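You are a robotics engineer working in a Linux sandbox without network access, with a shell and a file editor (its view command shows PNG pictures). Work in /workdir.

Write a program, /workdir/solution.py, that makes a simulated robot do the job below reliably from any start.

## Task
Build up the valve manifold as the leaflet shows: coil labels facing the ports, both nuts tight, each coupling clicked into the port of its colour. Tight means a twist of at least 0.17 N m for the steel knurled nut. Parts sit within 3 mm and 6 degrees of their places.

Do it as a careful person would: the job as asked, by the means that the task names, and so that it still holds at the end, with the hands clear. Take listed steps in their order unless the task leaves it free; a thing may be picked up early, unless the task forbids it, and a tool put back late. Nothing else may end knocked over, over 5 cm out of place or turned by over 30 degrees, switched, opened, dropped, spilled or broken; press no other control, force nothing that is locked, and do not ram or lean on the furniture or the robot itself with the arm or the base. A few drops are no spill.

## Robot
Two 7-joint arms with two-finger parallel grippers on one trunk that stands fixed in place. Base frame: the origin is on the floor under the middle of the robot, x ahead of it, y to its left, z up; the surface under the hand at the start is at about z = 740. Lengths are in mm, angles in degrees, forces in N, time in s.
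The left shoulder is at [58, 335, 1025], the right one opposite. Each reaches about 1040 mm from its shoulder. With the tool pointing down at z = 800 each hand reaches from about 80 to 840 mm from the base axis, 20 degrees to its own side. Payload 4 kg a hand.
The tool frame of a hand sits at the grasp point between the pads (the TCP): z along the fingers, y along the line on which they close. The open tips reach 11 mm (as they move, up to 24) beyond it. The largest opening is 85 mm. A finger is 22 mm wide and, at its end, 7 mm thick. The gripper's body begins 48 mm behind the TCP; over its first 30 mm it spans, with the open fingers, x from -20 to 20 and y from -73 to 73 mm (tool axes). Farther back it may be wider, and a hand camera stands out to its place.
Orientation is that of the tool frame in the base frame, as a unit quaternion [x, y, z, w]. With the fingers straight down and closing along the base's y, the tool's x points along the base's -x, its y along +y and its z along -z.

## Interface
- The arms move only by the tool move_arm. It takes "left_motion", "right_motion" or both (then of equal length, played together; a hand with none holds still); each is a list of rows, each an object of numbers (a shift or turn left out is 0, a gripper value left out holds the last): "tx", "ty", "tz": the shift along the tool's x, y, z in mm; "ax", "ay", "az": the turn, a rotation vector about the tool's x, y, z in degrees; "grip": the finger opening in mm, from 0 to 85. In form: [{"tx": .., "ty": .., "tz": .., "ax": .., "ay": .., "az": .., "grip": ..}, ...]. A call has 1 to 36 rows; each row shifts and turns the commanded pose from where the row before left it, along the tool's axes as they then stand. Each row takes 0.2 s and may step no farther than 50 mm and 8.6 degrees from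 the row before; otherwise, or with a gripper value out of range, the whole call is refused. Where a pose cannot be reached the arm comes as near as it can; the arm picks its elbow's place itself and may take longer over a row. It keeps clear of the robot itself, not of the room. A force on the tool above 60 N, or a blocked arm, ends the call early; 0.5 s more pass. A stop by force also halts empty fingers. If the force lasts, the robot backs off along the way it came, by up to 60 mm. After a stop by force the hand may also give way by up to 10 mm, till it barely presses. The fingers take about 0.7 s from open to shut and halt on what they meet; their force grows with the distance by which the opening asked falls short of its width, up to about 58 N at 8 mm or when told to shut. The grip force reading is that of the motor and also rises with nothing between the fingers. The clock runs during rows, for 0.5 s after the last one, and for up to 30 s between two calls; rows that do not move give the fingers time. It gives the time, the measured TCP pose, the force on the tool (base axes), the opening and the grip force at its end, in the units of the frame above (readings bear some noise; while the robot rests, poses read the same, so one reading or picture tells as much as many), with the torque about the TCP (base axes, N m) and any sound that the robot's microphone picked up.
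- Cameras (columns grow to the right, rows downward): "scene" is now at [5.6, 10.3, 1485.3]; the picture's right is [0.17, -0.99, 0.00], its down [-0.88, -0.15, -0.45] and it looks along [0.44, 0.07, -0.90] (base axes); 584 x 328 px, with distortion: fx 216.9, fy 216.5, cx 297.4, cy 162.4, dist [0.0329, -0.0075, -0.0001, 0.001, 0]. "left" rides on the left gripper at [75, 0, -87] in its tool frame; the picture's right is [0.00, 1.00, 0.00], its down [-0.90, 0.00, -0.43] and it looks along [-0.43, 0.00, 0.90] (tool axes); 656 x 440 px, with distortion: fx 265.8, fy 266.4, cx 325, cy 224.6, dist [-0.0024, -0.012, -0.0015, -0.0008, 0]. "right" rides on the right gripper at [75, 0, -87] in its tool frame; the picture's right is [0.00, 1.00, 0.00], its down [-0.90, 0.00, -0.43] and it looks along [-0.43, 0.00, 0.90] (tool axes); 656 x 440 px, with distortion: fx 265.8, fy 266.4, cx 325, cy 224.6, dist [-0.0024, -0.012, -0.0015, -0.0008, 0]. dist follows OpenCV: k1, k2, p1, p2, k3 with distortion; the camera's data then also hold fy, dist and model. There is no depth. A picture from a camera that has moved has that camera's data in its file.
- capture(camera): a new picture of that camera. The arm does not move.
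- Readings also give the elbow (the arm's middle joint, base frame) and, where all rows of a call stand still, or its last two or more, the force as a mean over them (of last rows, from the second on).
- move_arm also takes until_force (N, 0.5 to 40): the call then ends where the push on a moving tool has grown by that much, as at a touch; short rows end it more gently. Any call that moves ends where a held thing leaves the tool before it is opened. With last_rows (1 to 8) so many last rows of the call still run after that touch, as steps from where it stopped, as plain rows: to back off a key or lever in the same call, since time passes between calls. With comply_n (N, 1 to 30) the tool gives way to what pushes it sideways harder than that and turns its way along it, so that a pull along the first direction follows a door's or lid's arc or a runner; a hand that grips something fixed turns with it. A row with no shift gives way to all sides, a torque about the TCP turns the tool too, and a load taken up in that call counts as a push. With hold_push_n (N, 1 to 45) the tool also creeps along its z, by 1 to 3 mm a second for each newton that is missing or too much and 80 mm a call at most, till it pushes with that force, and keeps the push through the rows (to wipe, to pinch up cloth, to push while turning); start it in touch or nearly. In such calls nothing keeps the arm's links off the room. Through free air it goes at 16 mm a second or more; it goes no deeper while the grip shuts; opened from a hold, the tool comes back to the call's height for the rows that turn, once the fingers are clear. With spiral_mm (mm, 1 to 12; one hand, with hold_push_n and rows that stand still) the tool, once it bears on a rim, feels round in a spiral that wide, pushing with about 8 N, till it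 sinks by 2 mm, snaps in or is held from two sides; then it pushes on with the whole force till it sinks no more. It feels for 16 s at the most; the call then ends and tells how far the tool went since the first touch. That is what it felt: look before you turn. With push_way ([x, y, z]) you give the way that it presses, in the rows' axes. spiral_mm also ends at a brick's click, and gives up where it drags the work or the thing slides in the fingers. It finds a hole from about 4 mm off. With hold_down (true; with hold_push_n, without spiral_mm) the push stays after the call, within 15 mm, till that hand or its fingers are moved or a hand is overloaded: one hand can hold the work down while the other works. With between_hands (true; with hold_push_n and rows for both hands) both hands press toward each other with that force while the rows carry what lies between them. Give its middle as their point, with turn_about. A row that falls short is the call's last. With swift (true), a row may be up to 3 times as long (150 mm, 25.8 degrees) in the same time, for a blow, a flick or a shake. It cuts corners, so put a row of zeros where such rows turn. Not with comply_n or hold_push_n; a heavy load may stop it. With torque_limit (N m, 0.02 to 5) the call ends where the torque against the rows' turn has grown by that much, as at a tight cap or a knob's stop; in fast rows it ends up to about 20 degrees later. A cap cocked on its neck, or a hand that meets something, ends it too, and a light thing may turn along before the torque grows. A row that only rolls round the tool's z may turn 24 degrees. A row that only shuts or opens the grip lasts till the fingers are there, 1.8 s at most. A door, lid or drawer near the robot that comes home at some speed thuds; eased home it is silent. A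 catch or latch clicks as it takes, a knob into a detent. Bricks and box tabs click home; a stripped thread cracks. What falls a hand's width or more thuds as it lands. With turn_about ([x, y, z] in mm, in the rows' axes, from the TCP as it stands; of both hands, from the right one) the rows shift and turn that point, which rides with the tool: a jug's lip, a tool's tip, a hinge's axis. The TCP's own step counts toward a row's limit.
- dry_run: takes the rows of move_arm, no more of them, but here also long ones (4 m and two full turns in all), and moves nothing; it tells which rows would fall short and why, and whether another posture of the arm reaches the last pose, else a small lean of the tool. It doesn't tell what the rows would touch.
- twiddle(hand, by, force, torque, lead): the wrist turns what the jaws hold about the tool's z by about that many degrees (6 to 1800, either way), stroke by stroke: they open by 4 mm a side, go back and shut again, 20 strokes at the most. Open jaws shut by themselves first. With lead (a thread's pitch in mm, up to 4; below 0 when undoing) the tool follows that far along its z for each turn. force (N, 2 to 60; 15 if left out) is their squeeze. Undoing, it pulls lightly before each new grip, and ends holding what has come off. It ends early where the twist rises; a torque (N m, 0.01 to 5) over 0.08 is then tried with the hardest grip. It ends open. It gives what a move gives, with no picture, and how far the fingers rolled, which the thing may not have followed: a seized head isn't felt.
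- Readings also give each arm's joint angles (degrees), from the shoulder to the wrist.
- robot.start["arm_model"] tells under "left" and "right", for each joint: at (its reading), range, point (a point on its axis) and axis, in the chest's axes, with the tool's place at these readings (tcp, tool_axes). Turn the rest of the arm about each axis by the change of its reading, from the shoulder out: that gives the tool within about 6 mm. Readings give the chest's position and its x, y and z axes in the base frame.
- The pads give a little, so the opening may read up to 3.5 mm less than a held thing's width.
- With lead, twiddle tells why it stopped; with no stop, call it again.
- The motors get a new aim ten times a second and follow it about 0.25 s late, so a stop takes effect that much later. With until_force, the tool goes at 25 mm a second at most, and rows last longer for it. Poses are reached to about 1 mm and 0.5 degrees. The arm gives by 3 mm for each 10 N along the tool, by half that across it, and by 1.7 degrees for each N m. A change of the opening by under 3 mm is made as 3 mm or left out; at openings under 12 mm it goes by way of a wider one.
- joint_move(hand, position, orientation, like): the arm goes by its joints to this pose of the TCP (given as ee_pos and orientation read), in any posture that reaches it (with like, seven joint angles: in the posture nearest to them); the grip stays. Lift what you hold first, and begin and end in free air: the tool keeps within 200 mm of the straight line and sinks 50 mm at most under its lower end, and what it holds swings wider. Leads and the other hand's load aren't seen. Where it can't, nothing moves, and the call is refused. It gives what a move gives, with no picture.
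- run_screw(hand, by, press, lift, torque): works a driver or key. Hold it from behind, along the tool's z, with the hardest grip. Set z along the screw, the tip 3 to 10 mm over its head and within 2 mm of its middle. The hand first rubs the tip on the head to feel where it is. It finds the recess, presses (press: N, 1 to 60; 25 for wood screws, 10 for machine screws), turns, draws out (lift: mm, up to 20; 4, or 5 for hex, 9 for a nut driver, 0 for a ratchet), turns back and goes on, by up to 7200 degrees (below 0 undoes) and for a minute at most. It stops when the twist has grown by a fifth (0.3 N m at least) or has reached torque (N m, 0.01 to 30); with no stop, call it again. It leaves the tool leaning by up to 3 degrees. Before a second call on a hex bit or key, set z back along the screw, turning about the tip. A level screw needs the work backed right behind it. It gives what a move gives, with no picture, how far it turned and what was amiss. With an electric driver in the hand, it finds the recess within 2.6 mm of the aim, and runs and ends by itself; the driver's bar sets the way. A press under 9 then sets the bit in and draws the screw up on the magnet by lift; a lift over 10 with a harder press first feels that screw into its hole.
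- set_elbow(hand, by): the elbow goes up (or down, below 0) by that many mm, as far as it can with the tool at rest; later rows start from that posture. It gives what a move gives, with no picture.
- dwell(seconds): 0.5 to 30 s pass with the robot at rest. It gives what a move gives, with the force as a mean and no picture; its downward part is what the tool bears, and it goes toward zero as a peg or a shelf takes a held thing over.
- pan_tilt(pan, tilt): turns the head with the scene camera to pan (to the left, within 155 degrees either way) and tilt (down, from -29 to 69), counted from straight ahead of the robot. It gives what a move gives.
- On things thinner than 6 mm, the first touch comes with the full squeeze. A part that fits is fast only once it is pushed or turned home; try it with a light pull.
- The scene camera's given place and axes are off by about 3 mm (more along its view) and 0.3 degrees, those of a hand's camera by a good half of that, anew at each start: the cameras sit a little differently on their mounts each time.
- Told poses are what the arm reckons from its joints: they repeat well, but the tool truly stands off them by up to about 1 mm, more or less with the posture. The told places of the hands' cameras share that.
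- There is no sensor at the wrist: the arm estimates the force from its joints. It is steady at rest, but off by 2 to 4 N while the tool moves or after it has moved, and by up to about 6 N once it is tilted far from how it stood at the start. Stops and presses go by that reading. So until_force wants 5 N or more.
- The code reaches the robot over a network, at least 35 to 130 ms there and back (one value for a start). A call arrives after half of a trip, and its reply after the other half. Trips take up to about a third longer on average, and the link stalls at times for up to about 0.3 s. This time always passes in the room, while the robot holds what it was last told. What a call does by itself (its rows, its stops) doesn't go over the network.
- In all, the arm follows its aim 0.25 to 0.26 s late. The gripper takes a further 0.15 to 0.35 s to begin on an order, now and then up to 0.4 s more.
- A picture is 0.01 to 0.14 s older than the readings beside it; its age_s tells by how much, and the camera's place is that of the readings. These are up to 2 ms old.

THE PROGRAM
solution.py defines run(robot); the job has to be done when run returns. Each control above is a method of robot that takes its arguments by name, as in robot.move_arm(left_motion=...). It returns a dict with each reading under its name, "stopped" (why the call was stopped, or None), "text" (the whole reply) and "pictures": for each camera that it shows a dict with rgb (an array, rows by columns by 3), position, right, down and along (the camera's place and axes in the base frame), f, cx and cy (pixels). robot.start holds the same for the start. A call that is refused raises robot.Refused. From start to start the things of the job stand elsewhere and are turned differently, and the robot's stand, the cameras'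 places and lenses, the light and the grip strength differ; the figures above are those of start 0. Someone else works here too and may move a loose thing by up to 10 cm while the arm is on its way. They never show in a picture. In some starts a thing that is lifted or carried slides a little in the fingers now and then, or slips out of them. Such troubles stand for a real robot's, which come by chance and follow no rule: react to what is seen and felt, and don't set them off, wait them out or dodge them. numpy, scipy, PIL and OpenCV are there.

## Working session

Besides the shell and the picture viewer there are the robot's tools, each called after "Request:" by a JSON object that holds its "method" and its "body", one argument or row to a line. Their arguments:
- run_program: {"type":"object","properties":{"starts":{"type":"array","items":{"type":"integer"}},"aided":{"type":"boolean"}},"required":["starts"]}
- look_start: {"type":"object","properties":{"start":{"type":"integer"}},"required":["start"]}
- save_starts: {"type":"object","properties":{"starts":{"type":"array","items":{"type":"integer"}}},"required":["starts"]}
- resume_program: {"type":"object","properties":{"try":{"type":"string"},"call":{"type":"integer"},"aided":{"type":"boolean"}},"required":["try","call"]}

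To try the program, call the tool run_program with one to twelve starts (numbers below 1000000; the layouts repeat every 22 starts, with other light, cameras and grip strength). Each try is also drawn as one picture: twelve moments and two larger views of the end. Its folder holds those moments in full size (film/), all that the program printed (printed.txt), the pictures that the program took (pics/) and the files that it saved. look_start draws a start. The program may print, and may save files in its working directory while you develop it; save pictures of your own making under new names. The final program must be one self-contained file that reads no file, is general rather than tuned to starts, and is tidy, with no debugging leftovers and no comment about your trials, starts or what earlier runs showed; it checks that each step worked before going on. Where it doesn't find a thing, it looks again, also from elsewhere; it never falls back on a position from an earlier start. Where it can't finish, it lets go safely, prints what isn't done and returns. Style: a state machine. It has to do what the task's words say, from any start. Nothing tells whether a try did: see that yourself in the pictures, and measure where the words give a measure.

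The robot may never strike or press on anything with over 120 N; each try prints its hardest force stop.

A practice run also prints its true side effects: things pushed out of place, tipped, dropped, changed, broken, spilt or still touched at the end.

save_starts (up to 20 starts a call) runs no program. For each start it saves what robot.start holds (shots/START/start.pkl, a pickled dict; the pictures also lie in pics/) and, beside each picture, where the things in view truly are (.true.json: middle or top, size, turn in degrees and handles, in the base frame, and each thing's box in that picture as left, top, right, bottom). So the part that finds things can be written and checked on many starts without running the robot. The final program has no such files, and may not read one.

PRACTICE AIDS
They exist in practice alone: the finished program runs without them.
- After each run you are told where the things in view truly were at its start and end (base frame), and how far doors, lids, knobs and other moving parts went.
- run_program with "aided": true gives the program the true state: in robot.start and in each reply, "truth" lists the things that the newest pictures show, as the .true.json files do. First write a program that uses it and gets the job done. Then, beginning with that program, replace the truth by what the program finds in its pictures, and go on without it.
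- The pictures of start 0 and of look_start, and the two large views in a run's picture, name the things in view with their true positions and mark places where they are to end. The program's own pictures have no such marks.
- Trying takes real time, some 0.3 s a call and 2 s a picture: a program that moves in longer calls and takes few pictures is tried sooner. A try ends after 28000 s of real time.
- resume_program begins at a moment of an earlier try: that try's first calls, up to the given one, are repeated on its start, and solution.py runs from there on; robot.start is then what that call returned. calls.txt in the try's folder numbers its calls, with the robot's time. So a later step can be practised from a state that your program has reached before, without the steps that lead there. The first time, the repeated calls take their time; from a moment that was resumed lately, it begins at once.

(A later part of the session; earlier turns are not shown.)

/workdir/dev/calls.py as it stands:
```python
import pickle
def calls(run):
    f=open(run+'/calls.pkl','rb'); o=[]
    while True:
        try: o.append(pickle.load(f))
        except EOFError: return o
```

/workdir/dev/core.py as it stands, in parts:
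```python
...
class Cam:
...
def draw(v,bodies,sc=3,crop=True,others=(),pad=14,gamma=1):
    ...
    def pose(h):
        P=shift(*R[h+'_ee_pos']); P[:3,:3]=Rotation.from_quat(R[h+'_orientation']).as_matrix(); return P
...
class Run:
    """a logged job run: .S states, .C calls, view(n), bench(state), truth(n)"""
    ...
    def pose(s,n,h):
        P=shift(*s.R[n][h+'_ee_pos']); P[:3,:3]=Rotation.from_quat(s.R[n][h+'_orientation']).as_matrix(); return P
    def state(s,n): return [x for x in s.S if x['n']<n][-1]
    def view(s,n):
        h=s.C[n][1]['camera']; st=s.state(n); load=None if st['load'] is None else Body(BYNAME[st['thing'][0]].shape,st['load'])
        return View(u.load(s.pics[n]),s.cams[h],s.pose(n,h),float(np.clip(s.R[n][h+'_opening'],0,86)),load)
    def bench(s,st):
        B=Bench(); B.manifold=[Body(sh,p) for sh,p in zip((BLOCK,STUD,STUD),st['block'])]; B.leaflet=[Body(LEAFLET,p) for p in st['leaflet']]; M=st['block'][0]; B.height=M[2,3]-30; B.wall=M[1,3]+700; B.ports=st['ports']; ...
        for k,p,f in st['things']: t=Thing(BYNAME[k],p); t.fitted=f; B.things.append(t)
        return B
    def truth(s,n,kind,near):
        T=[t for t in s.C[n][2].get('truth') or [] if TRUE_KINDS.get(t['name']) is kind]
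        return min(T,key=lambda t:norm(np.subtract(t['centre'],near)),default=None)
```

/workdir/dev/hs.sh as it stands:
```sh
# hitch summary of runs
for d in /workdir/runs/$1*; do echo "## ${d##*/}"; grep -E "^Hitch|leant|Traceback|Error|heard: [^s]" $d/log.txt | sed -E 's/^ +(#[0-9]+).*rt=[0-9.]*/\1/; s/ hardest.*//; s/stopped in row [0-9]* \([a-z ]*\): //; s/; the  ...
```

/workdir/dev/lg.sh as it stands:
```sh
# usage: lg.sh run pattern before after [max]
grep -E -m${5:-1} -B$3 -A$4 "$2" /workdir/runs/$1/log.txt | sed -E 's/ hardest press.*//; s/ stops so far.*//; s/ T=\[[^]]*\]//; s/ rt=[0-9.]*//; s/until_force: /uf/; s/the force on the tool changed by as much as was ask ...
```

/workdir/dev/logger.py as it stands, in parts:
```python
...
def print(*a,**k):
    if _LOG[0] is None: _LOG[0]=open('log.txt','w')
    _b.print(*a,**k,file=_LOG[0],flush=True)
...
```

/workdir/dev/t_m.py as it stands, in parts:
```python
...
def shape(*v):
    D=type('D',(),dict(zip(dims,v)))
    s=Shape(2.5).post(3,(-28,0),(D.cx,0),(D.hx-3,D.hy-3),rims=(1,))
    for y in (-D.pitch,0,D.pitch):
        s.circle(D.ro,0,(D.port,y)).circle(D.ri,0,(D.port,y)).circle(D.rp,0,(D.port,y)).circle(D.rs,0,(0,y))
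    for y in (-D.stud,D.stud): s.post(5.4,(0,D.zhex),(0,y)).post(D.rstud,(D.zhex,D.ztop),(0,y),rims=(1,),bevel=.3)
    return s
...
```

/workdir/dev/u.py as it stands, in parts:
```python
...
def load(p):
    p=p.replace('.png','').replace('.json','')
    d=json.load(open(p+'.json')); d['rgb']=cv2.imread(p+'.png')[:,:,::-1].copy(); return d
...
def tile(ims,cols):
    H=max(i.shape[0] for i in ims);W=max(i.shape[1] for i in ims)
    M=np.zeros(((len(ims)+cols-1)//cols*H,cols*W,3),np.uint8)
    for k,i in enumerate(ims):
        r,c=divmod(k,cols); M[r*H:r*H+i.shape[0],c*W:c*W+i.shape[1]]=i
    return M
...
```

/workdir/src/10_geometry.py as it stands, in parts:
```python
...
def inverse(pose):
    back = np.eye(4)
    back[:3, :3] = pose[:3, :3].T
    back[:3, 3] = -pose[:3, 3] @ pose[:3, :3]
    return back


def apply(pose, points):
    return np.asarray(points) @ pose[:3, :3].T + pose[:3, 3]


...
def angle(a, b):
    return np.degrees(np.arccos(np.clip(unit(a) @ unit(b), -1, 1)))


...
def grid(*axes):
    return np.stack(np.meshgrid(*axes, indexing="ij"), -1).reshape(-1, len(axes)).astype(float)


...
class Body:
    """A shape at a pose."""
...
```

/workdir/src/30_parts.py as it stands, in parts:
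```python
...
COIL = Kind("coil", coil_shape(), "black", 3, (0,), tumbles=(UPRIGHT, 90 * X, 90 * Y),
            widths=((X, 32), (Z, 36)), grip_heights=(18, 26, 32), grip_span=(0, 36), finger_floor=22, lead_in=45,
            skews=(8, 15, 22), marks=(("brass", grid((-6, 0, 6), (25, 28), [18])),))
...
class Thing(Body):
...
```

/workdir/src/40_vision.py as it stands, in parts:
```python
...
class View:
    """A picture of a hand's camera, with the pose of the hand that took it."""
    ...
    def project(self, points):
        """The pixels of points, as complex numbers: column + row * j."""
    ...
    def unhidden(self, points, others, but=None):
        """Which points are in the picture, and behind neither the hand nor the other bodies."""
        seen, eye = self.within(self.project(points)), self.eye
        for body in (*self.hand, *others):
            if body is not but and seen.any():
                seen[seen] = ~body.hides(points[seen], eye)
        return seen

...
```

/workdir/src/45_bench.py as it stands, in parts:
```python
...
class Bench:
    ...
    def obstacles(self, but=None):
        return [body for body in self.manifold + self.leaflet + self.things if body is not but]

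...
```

```bash
cd /workdir && for r in 18 3 7 5; do echo "## $r"; awk '/^== insert fit .*coupling/{p=1} /^== (choose|inspect|identify|approach)/{p=0} p' runs/017_start$r/log.txt | grep -E "lower short|SITS|Hitch|grip|snap|^== (press|examine)|\{1\}" | sed -E 's/ hardest press.*//; s/ T=\[[^]]*\]//; s/ rt=[0-9.]*//; s/ j=\[[^]]*\]//; s/ t=[0-9.]*//; s/ yaw=[-0-9.]*//; s/ g=[-0-9.]*//; s/^ +/ /' | awk '/== press/{c=0} /\{1\}/{c++; if(c>1 && $0!~/snap/) next} {print}' | cut -c1-120 | head -24; done
```

```text
## 18
 lower short 8.2 lat [-0.1,0.1]
 #437  l {1} p=[604.6,-213.2,804.5] tilt=45.5 F=[-0.3,-1.8,4.2] o=15.6
 SITS True 1 green coupling 0.51 [0.0,-0.1,0.6] [-0.2,0.1,0.0]
== press click in green coupling
 lower short -0.1 lat [0.3,0.0]
 #446  r {1} p=[623.1,-213.8,825.4] tilt=0.3 F=[-0.3,0.7,-1.4] o=7.5
 #458  r {1} p=[623.2,-214.1,816.5] tilt=0.4 F=[0.6,-1.8,26.4] o=7.5 heard: snap
 SITS True 1 green coupling 0.55 [-0.2,0.1,0.4] [-0.1,-0.3,0.0]
 lower short 5.4 lat [0.8,0.5]
 SITS True 1 red coupling 0.57 [0.0,0.3,-1.8] [-0.5,0.3,0.0]
== press click in red coupling
 lower short 0.3 lat [-0.2,-0.7]
 #496  r {1} p=[622.8,-160.4,825.8] tilt=0.3 F=[0.1,-0.7,0.3] o=7.5
 #507  r {1} p=[621.7,-160.0,818.9] tilt=0.4 F=[-2.7,0.4,30.1] o=7.5 heard: snap
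 SITS True 1 red coupling 0.50 [-0.2,-0.0,-0.0] [-0.0,-0.1,-0.0]
 lower short 5.5 lat [-0.1,-0.6]
 SITS True 1 blue coupling 0.75 [-0.5,0.0,-0.9] [0.2,0.1,0.0]
== press click in blue coupling
 lower short 0.1 lat [-0.6,0.1]
 #548  r {1} p=[622.4,-106.3,825.8] tilt=0.4 F=[-0.2,-2.6,0.9] o=7.5
 #557  r {1} p=[621.4,-106.0,819.8] tilt=0.4 F=[3.2,-0.3,18.9] o=7.5 heard: snap
 SITS True 1 blue coupling 0.52 [-0.3,0.1,0.4] [-0.1,-0.4,-0.0]
## 3
 lower short 6.4 lat [-0.4,-0.2]
 #364  l {1} p=[554.0,-163.9,804.0] tilt=45.0 F=[2.3,-0.5,-1.1] o=16.0
 SITS True 1 green coupling 0.54 [0.1,-0.3,-1.9] [0.4,0.0,-0.0]
== press click in green coupling
 lower short -0.2 lat [0.7,0.2]
 #373  r {1} p=[573.6,-163.9,825.4] tilt=0.2 F=[-0.6,1.9,0.9] o=7.6
 #382  r {1} p=[574.3,-163.9,819.6] tilt=0.4 F=[2.4,1.1,23.4] o=7.6 heard: snap
 SITS True 1 green coupling 0.58 [-0.3,0.1,1.2] [0.1,-0.6,-0.0]
 lower short 6.3 lat [-0.6,-0.7]
 SITS True 1 red coupling 0.45 [0.1,-0.1,-0.8] [0.1,0.1,0.0]
== press click in red coupling
 lower short -0.7 lat [-0.2,-0.1]
 #438  r {1} p=[572.9,-109.8,825.3] tilt=0.0 F=[0.4,1.6,1.2] o=7.6
 #446  r {1} p=[574.1,-109.4,820.6] tilt=0.1 F=[1.8,0.3,20.0] o=7.6 heard: snap
 SITS True 1 red coupling 0.56 [-0.2,-0.2,1.0] [0.2,-0.5,-0.0]
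 lower short 5.1 lat [-0.0,-0.4]
 SITS True 1 blue coupling 0.74 [-0.6,-0.1,-2.1] [0.3,-0.4,-0.0]
== press click in blue coupling
 lower short -0.6 lat [1.1,0.1]
 #487  r {1} p=[573.9,-55.3,824.5] tilt=0.0 F=[0.1,0.7,0.7] o=7.6
 #495  r {1} p=[574.3,-54.8,817.4] tilt=0.3 F=[0.2,-0.1,16.3] o=7.6 heard: snap
 SITS True 1 blue coupling 0.58 [-0.3,-0.0,-1.0] [0.1,-0.3,-0.0]
## 7
 lower short 10.1 lat [0.2,-0.1]
 lower short 8.5 lat [0.7,-0.0]
 #420  l {1} p=[603.0,-264.5,803.6] tilt=44.4 F=[-0.8,-1.1,2.1] o=16.0
 SITS True 1 green coupling 0.55 [0.1,-0.1,0.2] [0.3,-0.0,-0.0]
== press click in green coupling
 lower short 0.3 lat [0.9,-0.0]
 #429  r {1} p=[623.8,-264.0,825.5] tilt=0.2 F=[-1.3,0.3,2.0] o=7.6
 #440  r {1} p=[623.5,-264.0,817.6] tilt=0.5 F=[0.5,-1.0,27.7] o=7.6 heard: snap
 SITS True 1 green coupling 0.57 [-0.3,-0.1,1.1] [-0.0,-0.5,0.0]
 lower short 6.3 lat [0.7,0.2]
 SITS True 1 red coupling 0.56 [0.0,-0.1,-1.1] [0.3,0.1,-0.0]
== press click in red coupling
 lower short -0.3 lat [0.5,0.1]
 #522  r {1} p=[623.3,-209.8,825.2] tilt=0.2 F=[-1.5,0.8,2.3] o=7.6
 #532  r {1} p=[623.1,-210.5,818.9] tilt=0.4 F=[-2.0,-0.9,25.2] o=7.6 heard: snap
 SITS True 1 red coupling 0.54 [-0.1,-0.1,-0.3] [0.1,-0.1,-0.0]
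 lower short 7.1 lat [0.5,-0.2]
 SITS True 1 blue coupling 0.73 [-0.1,0.0,0.4] [0.0,0.1,0.0]
== press click in blue coupling
 lower short 0.3 lat [0.0,0.1]
 #573  r {1} p=[622.8,-156.1,825.6] tilt=0.2 F=[-1.7,-0.9,1.9] o=7.6
 #586  r {1} p=[622.9,-155.6,816.3] tilt=0.4 F=[-0.9,-0.3,33.0] o=7.6 heard: snap
 SITS True 1 blue coupling 0.53 [-0.3,-0.1,1.0] [0.0,-0.5,-0.0]
## 5
 lower short 8.4 lat [0.0,-0.5]
 #365  l {1} p=[604.7,-165.6,805.0] tilt=45.6 F=[-2.9,-3.5,-0.6] o=16.0
 SITS True 1 green coupling 0.56 [0.1,-0.2,1.1] [0.6,0.2,0.0]
== press click in green coupling
 lower short -0.5 lat [0.4,0.6]
 #374  r {1} p=[623.5,-163.6,825.7] tilt=0.4 F=[0.8,1.1,2.3] o=7.4
 #389  r {1} p=[623.1,-163.7,816.7] tilt=0.5 F=[-5.6,-1.3,43.7] o=7.4 heard: snap
 SITS True 1 green coupling 0.59 [-0.3,-0.0,0.9] [-0.1,-0.4,0.0]
 lower short 6.1 lat [-0.4,-0.0]
 SITS True 1 red coupling 0.56 [0.0,-0.3,-1.6] [0.4,0.3,0.0]
== press click in red coupling
 lower short 0.1 lat [-0.2,-0.4]
 #446  r {1} p=[622.8,-110.1,825.5] tilt=0.1 F=[0.6,2.8,1.7] o=7.4
 #455  r {1} p=[623.3,-110.3,819.5] tilt=0.1 F=[3.2,1.2,20.7] o=7.4 heard: snap
 SITS True 1 red coupling 0.54 [-0.2,-0.1,0.2] [0.1,-0.2,-0.0]
 lower short 9.8 lat [0.7,-0.2]
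 lower short 10.7 lat [0.2,0.3]
 lower short 8.5 lat [0.7,0.1]
 SITS False 1 blue coupling 0.33 [0.1,-0.1,-0.4] [-0.0,0.1,0.0]
== examine fit blue coupling
 SITS False 4 blue coupling 0.29 [0.5,0.2,-5.4] [0.0,-0.6,0.0]
Hitch: the blue coupling does not sit in its place
```

```bash
cd /workdir && cat > dev/sits.sh <<'EOF'
for k in plunger "core tube" coil "clamp bar" nut "green coupling" "red coupling" "blue coupling"; do echo -n "$k: "; cat /workdir/runs/$1*/log.txt | grep -E "^ SITS (True|False) [0-9]+ $k " | sed -E "s/^ SITS (.)[a-z]* [0-9]+ $k ([0-9.]+).*/\2\1/" | sort -n | awk '{a[NR]=$1} END{print NR, "lowest", a[1],a[2],a[3],a[4],"median",a[int(NR/2)+1]}'; done
EOF
bash dev/sits.sh 017; cat > dev/t_x.py <<'EOF'
from core import *
R=Run('017_start5')
ex=[s for s in R.S if s['state'] in('verify','examine')]
st=[s for s in R.S if s['state']=='examine'][0]; n=st['n']; B=R.bench(st); t=B.things[-1]
ns=[c for c in R.caps if c>=n][:5]; print(ns,t.kind.name,R.truth(ns[0],t.kind,t.middle))
ims=[cv2.resize(draw(R.view(c),[t],sc=330,pad=25,others=B.obstacles(but=t)),(330,330)) for c in ns[:2]]
R=Run('017_start3'); 
for st in [s for s in R.S if s['state']=='verify'][-6:-2:2]:
    B=R.bench(st); t=B.things[-1]; ims.append(cv2.resize(draw(R.view(st['n']+1),[t],sc=330,pad=25,others=B.obstacles(but=t)),(330,330)))
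cv2.imwrite('view/a.png',np.hstack(ims))
EOF
python3 dev/t_x.py
```

```text
plunger: 17 lowest 0.42T 0.51T 0.55T 0.56T median 0.61T
core tube: 15 lowest 0.61T 0.62T 0.64T 0.69T median 0.75T
coil: 23 lowest 0.61T 0.63F 0.64F 0.64F median 0.68T
clamp bar: 7 lowest 0.84T 0.85T 0.87T 0.88T median 0.88T
nut: 30 lowest 0.64T 0.68T 0.68T 0.69T median 0.77T
green coupling: 11 lowest 0.51T 0.54T 0.55T 0.55T median 0.57T
red coupling: 11 lowest 0.45T 0.50T 0.54T 0.54T median 0.56T
blue coupling: 11 lowest 0.29F 0.33F 0.52T 0.53T median 0.67T
[491, 493, 495, 497, 499] blue coupling {'name': 'blue outlet coupling', 'centre': [626.0, -56.0, 790.0], 'size': [16.0, 16.0, 45.0], 'yaw': -180.0, 'tilt': 9, 'foot_top_z': [766.0, 813.0]}
```

View /workdir/view/a.png

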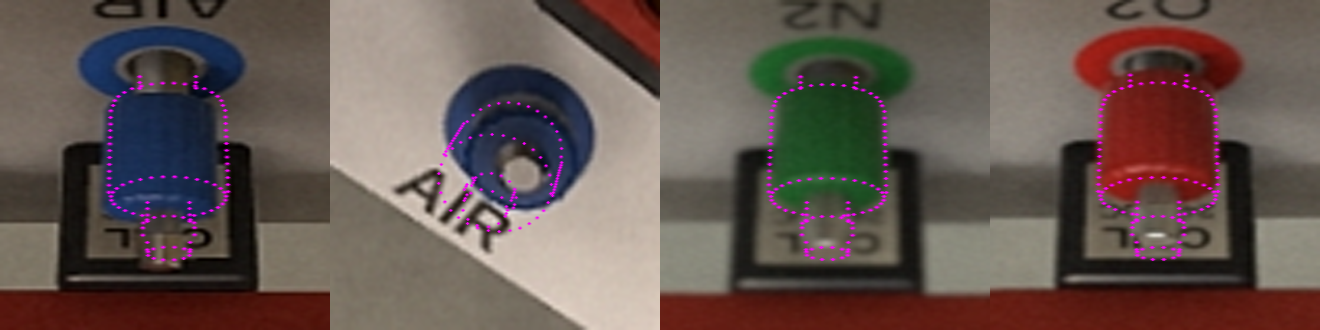

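```bash
cd /workdir && grep -hE "^ SITS False" runs/017*/log.txt
```

```text
 SITS False 4 coil 0.64 [0.3,0.4,-4.1] [0.1,0.3,2.0]
 SITS False 4 coil 0.65 [-0.1,-0.4,-3.7] [0.4,-0.1,-1.0]
 SITS False 4 coil 0.71 [-0.2,0.3,-4.5] [0.1,-0.4,-1.1]
 SITS False 4 coil 0.67 [-0.5,0.6,-4.4] [0.0,-0.3,1.2]
 SITS False 4 coil 0.64 [0.4,0.2,-3.8] [0.4,0.5,-0.0]
 SITS False 4 coil 0.69 [0.6,0.8,-5.0] [0.1,0.2,-0.7]
 SITS False 1 blue coupling 0.33 [0.1,-0.1,-0.4] [-0.0,0.1,0.0]
 SITS False 4 blue coupling 0.29 [0.5,0.2,-5.4] [0.0,-0.6,0.0]
 SITS False 4 coil 0.65 [0.0,0.8,-5.5] [0.1,0.2,1.0]
 SITS False 4 coil 0.63 [0.3,0.2,-4.9] [0.4,0.4,0.7]
 SITS False 4 coil 0.68 [0.2,0.5,-5.3] [0.2,0.1,-0.9]
```

```bash
cd /workdir && cat > dev/t_x.py <<'EOF'
from core import *
ims=[];S=[]
xs=np.arange(-18,18,.2); zs=np.arange(38,-2,-.2)
P=grid(zs,xs); P=np.c_[P[:,1],np.full(len(P),-18.2),P[:,0]]
for run in ('017_start5','017_start3','017_start18'):
    R=Run(run); C=[]
    for n in R.caps[24:]:
        st=R.state(n); B=R.bench(st); h=R.C[n][1]['camera']; cam=R.pose(n,h)@R.cams[h].pose
        for t in B.things:
            if t.kind is COIL:
                e=apply(inverse(t.pose),cam[:3,3])-(0,-18,18); q=-e[1]/norm(e)**3*266**2
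                if q>.5 and angle(cam[:3,2],t.middle-cam[:3,3])<42: C.append((q,n,t,B))
    C.sort(key=lambda c:-c[0]); row=[]; ok=[]
    for q,n,t,B in C:
        v=R.view(n); W=apply(t.pose,P)
        if v.unhidden(apply(t.pose,grid((-10,0,10),[-19.5],(8,18,28))),B.obstacles(but=t)).mean()<.99: continue
        ok.append((q,n,v,W))
    print(run,len(ok))
    for k in np.linspace(0,len(ok)-1,7).astype(int):
        q,n,v,W=ok[k]
        px=v.project(W).reshape(len(zs),-1); im=cv2.remap(v.rgb[...,::-1].copy(),np.float32(px.real),np.float32(px.imag),cv2.INTER_CUBIC); S.append(im.copy())
        cv2.putText(im,f'{n} {q:.1f}',(2,12),0,.45,(0,255,255)); row.append(im)
    ims.append(np.hstack(row))
cv2.imwrite('view/a.png',np.vstack(ims))
EOF
python3 dev/t_x.py
```

```text
017_start5 96Traceback (most recent call last):
  File "/workdir/dev/t_x.py", line 8, in <module>
    st=R.state(n); B=R.bench(st); h=R.C[n][1]['camera']; cam=R.pose(n,h)@R.cams[h].pose
                     ~~~~~~~^^^^
  File "/workdir/dev/core.py", line 127, in bench
    B=Bench(); B.manifold=[Body(sh,p) for sh,p in zip((BLOCK,STUD,STUD),st['block'])]; B.leaflet=[Body(LEAFLET,p) for p in st['leaflet']]; M=st['block'][0]; B.height=M[2,3]-30; B.wall=M[1,3]+700; B.ports=st['ports']; B.area=M[:2, 3] + (-380, -520), M[:2, 3] + (260, 540)
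                                                                                                                                             ~~~~~~~~~~~^^^
IndexError: list index out of range
```

```bash
cd /workdir && sed -i 's/for n in R.caps\[24:\]:/for n in [c for c in R.caps if c>R.S[1]["n"]]:/' dev/t_x.py && python3 dev/t_x.py
```

```text
017_start5 96
017_start3 40
017_start18 38
```

View /workdir/view/a.png

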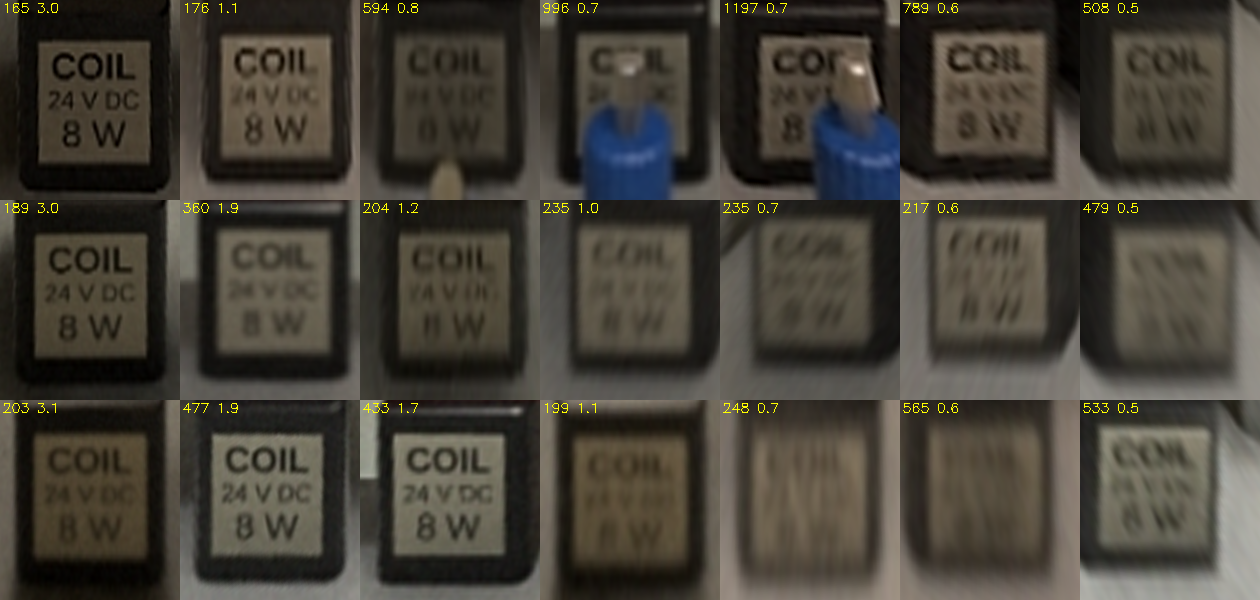

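```bash
cd /workdir && cat > dev/t_lab0.py <<'EOF'
from core import *
out=[]
for run in ('017_start5','017_start3','017_start18','017_start7','016_start2','016_start10','016_start12','016_start21'):
    R=Run(run); C=[]
    for n in [c for c in R.caps if c>R.S[1]["n"] and c<480]:
        st=R.state(n); B=R.bench({'ports':{},**st}); h=R.C[n][1]['camera']; cam=R.pose(n,h)@R.cams[h].pose
        for t in B.things:
            if t.kind is COIL:
                e=apply(inverse(t.pose),cam[:3,3])-(0,-18,18); q=-e[1]/norm(e)**3*266**2
                if q>.4 and angle(cam[:3,2],t.middle-cam[:3,3])<42: C.append((q,n,t,B))
    k=0
    for q,n,t,B in C:
        v=R.view(n)
        if v.unhidden(apply(t.pose,grid((-10,0,10),[-19.5],(8,18,28))),B.obstacles(but=t)).mean()<.99: continue
        out.append((run,n,q,dict(rgb=v.rgb,f=v.focal[0],fy=v.focal[1],cx=v.centre.real,cy=v.centre.imag,dist=v.lens),v.camera.pose,v.tool,t.pose)); k+=1
    print(run,k)
pickle.dump(out,open('dev/labels.pkl','wb'))
EOF
python3 dev/t_lab0.py; rm -f dev/labels.npy
cat > dev/t_lab.py <<'EOF'
from core import *
def lettering(coil, view, others):
    points = apply(coil.pose, grid(np.arange(-15, 15.1, 0.5), [-18], np.arange(-1, 37.1, 0.5)))
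    pixels = view.project(points).reshape(61, -1)
    face = cv2.remap(view.rgb.mean(2), np.float32(pixels.real), np.float32(pixels.imag), cv2.INTER_CUBIC)
    x, z = np.unravel_index(cv2.blur(face, (49, 45), borderType=cv2.BORDER_CONSTANT)[22:-22,24:-24].argmax(), (17,29))
    p = face[x+22-18:x+22+19, z+24-20:z+24+21]; p = p/p.mean()
    a = (p[::-1,::-1]-p)[:,20:].mean(0)   # lower minus upper, by distance from the middle (0.5 mm)
    return a
D=pickle.load(open('dev/labels.pkl','rb')); A=[];Q=[]
for run,n,q,pic,cam,tool,pose in D:
    v=View(pic,Body(None,cam),tool,85); A.append(lettering(Thing(COIL,pose),v,())); Q.append(q)
A=np.array(A);Q=np.array(Q)
for lo,hi in ((.4,.6),(.6,.8),(.8,1.1),(1.1,1.6),(1.6,9)):
    m=(Q>lo)&(Q<=hi); print(lo,m.sum(),(100*A[m].mean(0)).round().astype(int),(100*A[m].std(0)).round().astype(int)[::4])
    for name,s in (('a',A[m][:,14:20].mean(1)),('b',A[m][:,16:20].mean(1)-A[m][:,7:10].mean(1)),('c',A[m][:,16:20].mean(1)-2*A[m][:,7:10].mean(1))): print('    ',name,s.mean().round(3),s.std().round(3),(s<0).sum())
EOF
python3 dev/t_lab.py
```

```text
017_start5 29
017_start3 29
017_start18 29
017_start7 8
016_start2 10
016_start10 23
016_start12 8
016_start21 25
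0.4 23 [ 0 -2 -3 -3 -3 -4 -5 -5 -2  1  4  4  2  0 -1  0  2  3  2 -2 -6] [ 0  8 10 10 15 25]
     a 0.009 0.159 18
     b 0.034 0.206 14
     c 0.053 0.266 12
0.6 22 [ 0 -1 -1 -2 -2 -4 -6 -5 -3  0  2  2  0 -1 -1  1  4  4  2 -3 -8] [ 0  8 13  8 19 29]
     a 0.013 0.189 14
     b 0.046 0.346 12
     c 0.075 0.469 12
0.8 20 [  0  -1   1   2   1  -2  -6  -8  -6   1   7   7   2  -2  -3  -1   1   4   4  -3 -11] [ 0  7  8  3  6 14]
     a 0.005 0.078 12
     b 0.059 0.153 8
     c 0.102 0.21 6
1.1 35 [  0  -4  -1   6   6   0  -4  -8  -9   0  13  13   4  -3  -4  -4   0   6   9  -2 -15] [ 0  9 11  4  4  6]
     a 0.007 0.051 13
     b 0.086 0.148 11
     c 0.141 0.222 11
1.6 61 [  0  -5  -1   8   8   0  -6 -11 -13   1  18  15   2  -6  -7  -6  -2   8  10  -4 -20] [ 0  8 10  5  5  8]
     a -0.004 0.055 33
     b 0.103 0.118 13
     c 0.178 0.19 12
```

```bash
cd /workdir && cat > dev/t_lab.py <<'EOF'
from core import *
T=np.pad(np.ones((45,50),np.float32),6)
def patch(coil, view):
    points = apply(coil.pose, grid(np.arange(-18, 18.1, 0.5), [-18], np.arange(-3, 39.1, 0.5)))
    pixels = view.project(points).reshape(73, -1)
    face = cv2.remap(np.float32(view.rgb.mean(2)), np.float32(pixels.real), np.float32(pixels.imag), cv2.INTER_CUBIC)
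    _,fit,_,(z,x)=cv2.minMaxLoc(cv2.matchTemplate(face,T,cv2.TM_CCOEFF_NORMED))
    p=face[x+6:x+51,z+6:z+56]
    return p/p.mean(),fit
D=pickle.load(open('dev/labels.pkl','rb')); A=[];Q=[];F=[]
for run,n,q,pic,cam,tool,pose in D:
    v=View(pic,Body(None,cam),tool,85); p,f=patch(Thing(COIL,pose),v); A.append(p); Q.append(q); F.append(f)
A=np.array(A);Q=np.array(Q);F=np.array(F); print(np.percentile(F,[0,5,10,20,50]))
m=(Q>1.6)&(F>.65); print((100*A[m].mean(0)[6:-6].mean(0)).round().astype(int))
ink=np.zeros((45,50))
for (a,b,h,w) in ((36,46,16,1),(24,31,17,.7),(10,20,12,.7)): ink[22-h:23+h,a:b]=w
K=cv2.GaussianBlur(ink[:,::-1]-ink,(0,0),1.5)
for lo,hi in ((.4,.6),(.6,.8),(.8,1.1),(1.1,1.6),(1.6,9)):
    m=(Q>lo)&(Q<=hi)&(F>.6); print(lo,m.sum())
    P=A[m]; 
    def sc(e):
        k=K[4:-4,e:-e]; z=np.arange(k.shape[1])-(k.shape[1]-1)/2; z=np.tile(z,(k.shape[0],1)); k=k-z*(k*z).sum()/(z*z).sum()
        return (P[:,4:-4,e:-e]*k).sum((1,2))/np.abs(k).sum()*2
    k=K[4:-4,4:-4]; k=k-k.mean(0); 
    for name,s in (('e3',sc(3)),('e5',sc(5)),('e7',sc(7)),('w',(P[:,4:-4,4:-4]*k).sum((1,2))/np.abs(k).sum()*2)): print('    ',name,s.mean().round(3),s.std().round(3),(s<0).sum())
EOF
python3 dev/t_lab.py
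```

```text
[0.12 0.63 0.74 0.8  0.85]
[ 59  87 103 105 105 104 100  93  88  87  88  87  87  89  90  91  96 106 113 116 115 109  99  92  93  95  95  93  98 110 119 122 120 106  80  68  78  90  95  95  92  84
  78  91 115 128 131 129 108  64]
0.4 17
     e3 0.005 0.042 8
     e5 -0.002 0.04 8
     e7 -0.0 0.039 8
     w 0.025 0.034 4
0.6 22
     e3 0.008 0.032 8
     e5 0.002 0.029 13
     e7 0.004 0.028 10
     w 0.027 0.027 5
0.8 19
     e3 0.006 0.037 11
     e5 -0.001 0.037 11
     e7 0.0 0.034 11
     w 0.035 0.028 0
1.1 35
     e3 0.039 0.037 6
     e5 0.03 0.038 10
     e7 0.029 0.034 8
     w 0.045 0.021 0
1.6 61
     e3 0.046 0.036 6
     e5 0.037 0.037 11
     e7 0.036 0.033 10
     w 0.059 0.019 0
```

```bash
cd /workdir && cat >> dev/t_lab.py <<'EOF'
m=(Q>1.6)&(F>.65); M=A[m].mean(0); top,bot=M[:,34:44].mean(1),M[::-1,7:17].mean(1)
print((100*top).round().astype(int)); print((100*M[:,7:17].mean(1)).round().astype(int))
def strokes(text,width):
    im=cv2.putText(np.zeros((60,200),np.uint8),text,(10,45),cv2.FONT_HERSHEY_SIMPLEX,1.2,255,4); x,y,w,h=cv2.boundingRect(im)
    return np.pad(cv2.resize(np.float32(im[y:y+h,x:x+w])/255,(width,1),interpolation=cv2.INTER_AREA)[0],(45-width)//2)
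xs=np.arange(-22,23)/2
def bumps(c): return np.exp(-(np.subtract.outer(xs,c)/.9)**2).sum(1)
for name,k in (('font',strokes('COIL',33)-strokes('8 W',25)[::-1]),('emp',bot-top),('bumps',bumps((-7.5,-3,1,3,5))-bumps((-5.5,-3,1.5,4.5))[::-1])):
    k=k[4:-4]-k[4:-4].mean(); d=(A[:,::-1,7:17].mean(2)-A[:,:,34:44].mean(2))[:,4:-4]; s=np.array([np.corrcoef(x,k)[0,1] for x in d])
    print(name,[(s[m].mean().round(2).item(),s[m].std().round(2).item(),int((s[m]<0).sum())) for lo,hi in ((.4,.6),(.6,.8),(.8,1.1),(1.1,1.6),(1.6,9)) for m in [(Q>lo)&(Q<=hi)&(F>.6)]])
EOF
python3 dev/t_lab.py | tail -7
```

```text
[ 89 123 127 126 124 106  70  57  77  95  99  95  87  85 103 111  84  57  67  89  98  98  89  68  57  84 107  79  46  72 108  81  44  63 100 111 109 108 111 118 121 121
 124 118  81]
[ 80 110 114 111 110 110 110 111 112 102  74  62  78  87  75  62  78 104 112 111 111 103  84  73  78  82  78  79  79  77  80  81  73  77  95 107 109 108 107 107 108 108
 110 105  73]
font [(0.39, 0.18, 0), (0.51, 0.18, 0), (0.6, 0.1, 0), (0.64, 0.12, 0), (0.68, 0.1, 0)]
emp [(0.46, 0.28, 0), (0.69, 0.26, 0), (0.79, 0.12, 0), (0.83, 0.13, 0), (0.9, 0.08, 0)]
bumps [(0.48, 0.25, 0), (0.6, 0.13, 0), (0.63, 0.1, 0), (0.61, 0.09, 0), (0.56, 0.09, 0)]
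```

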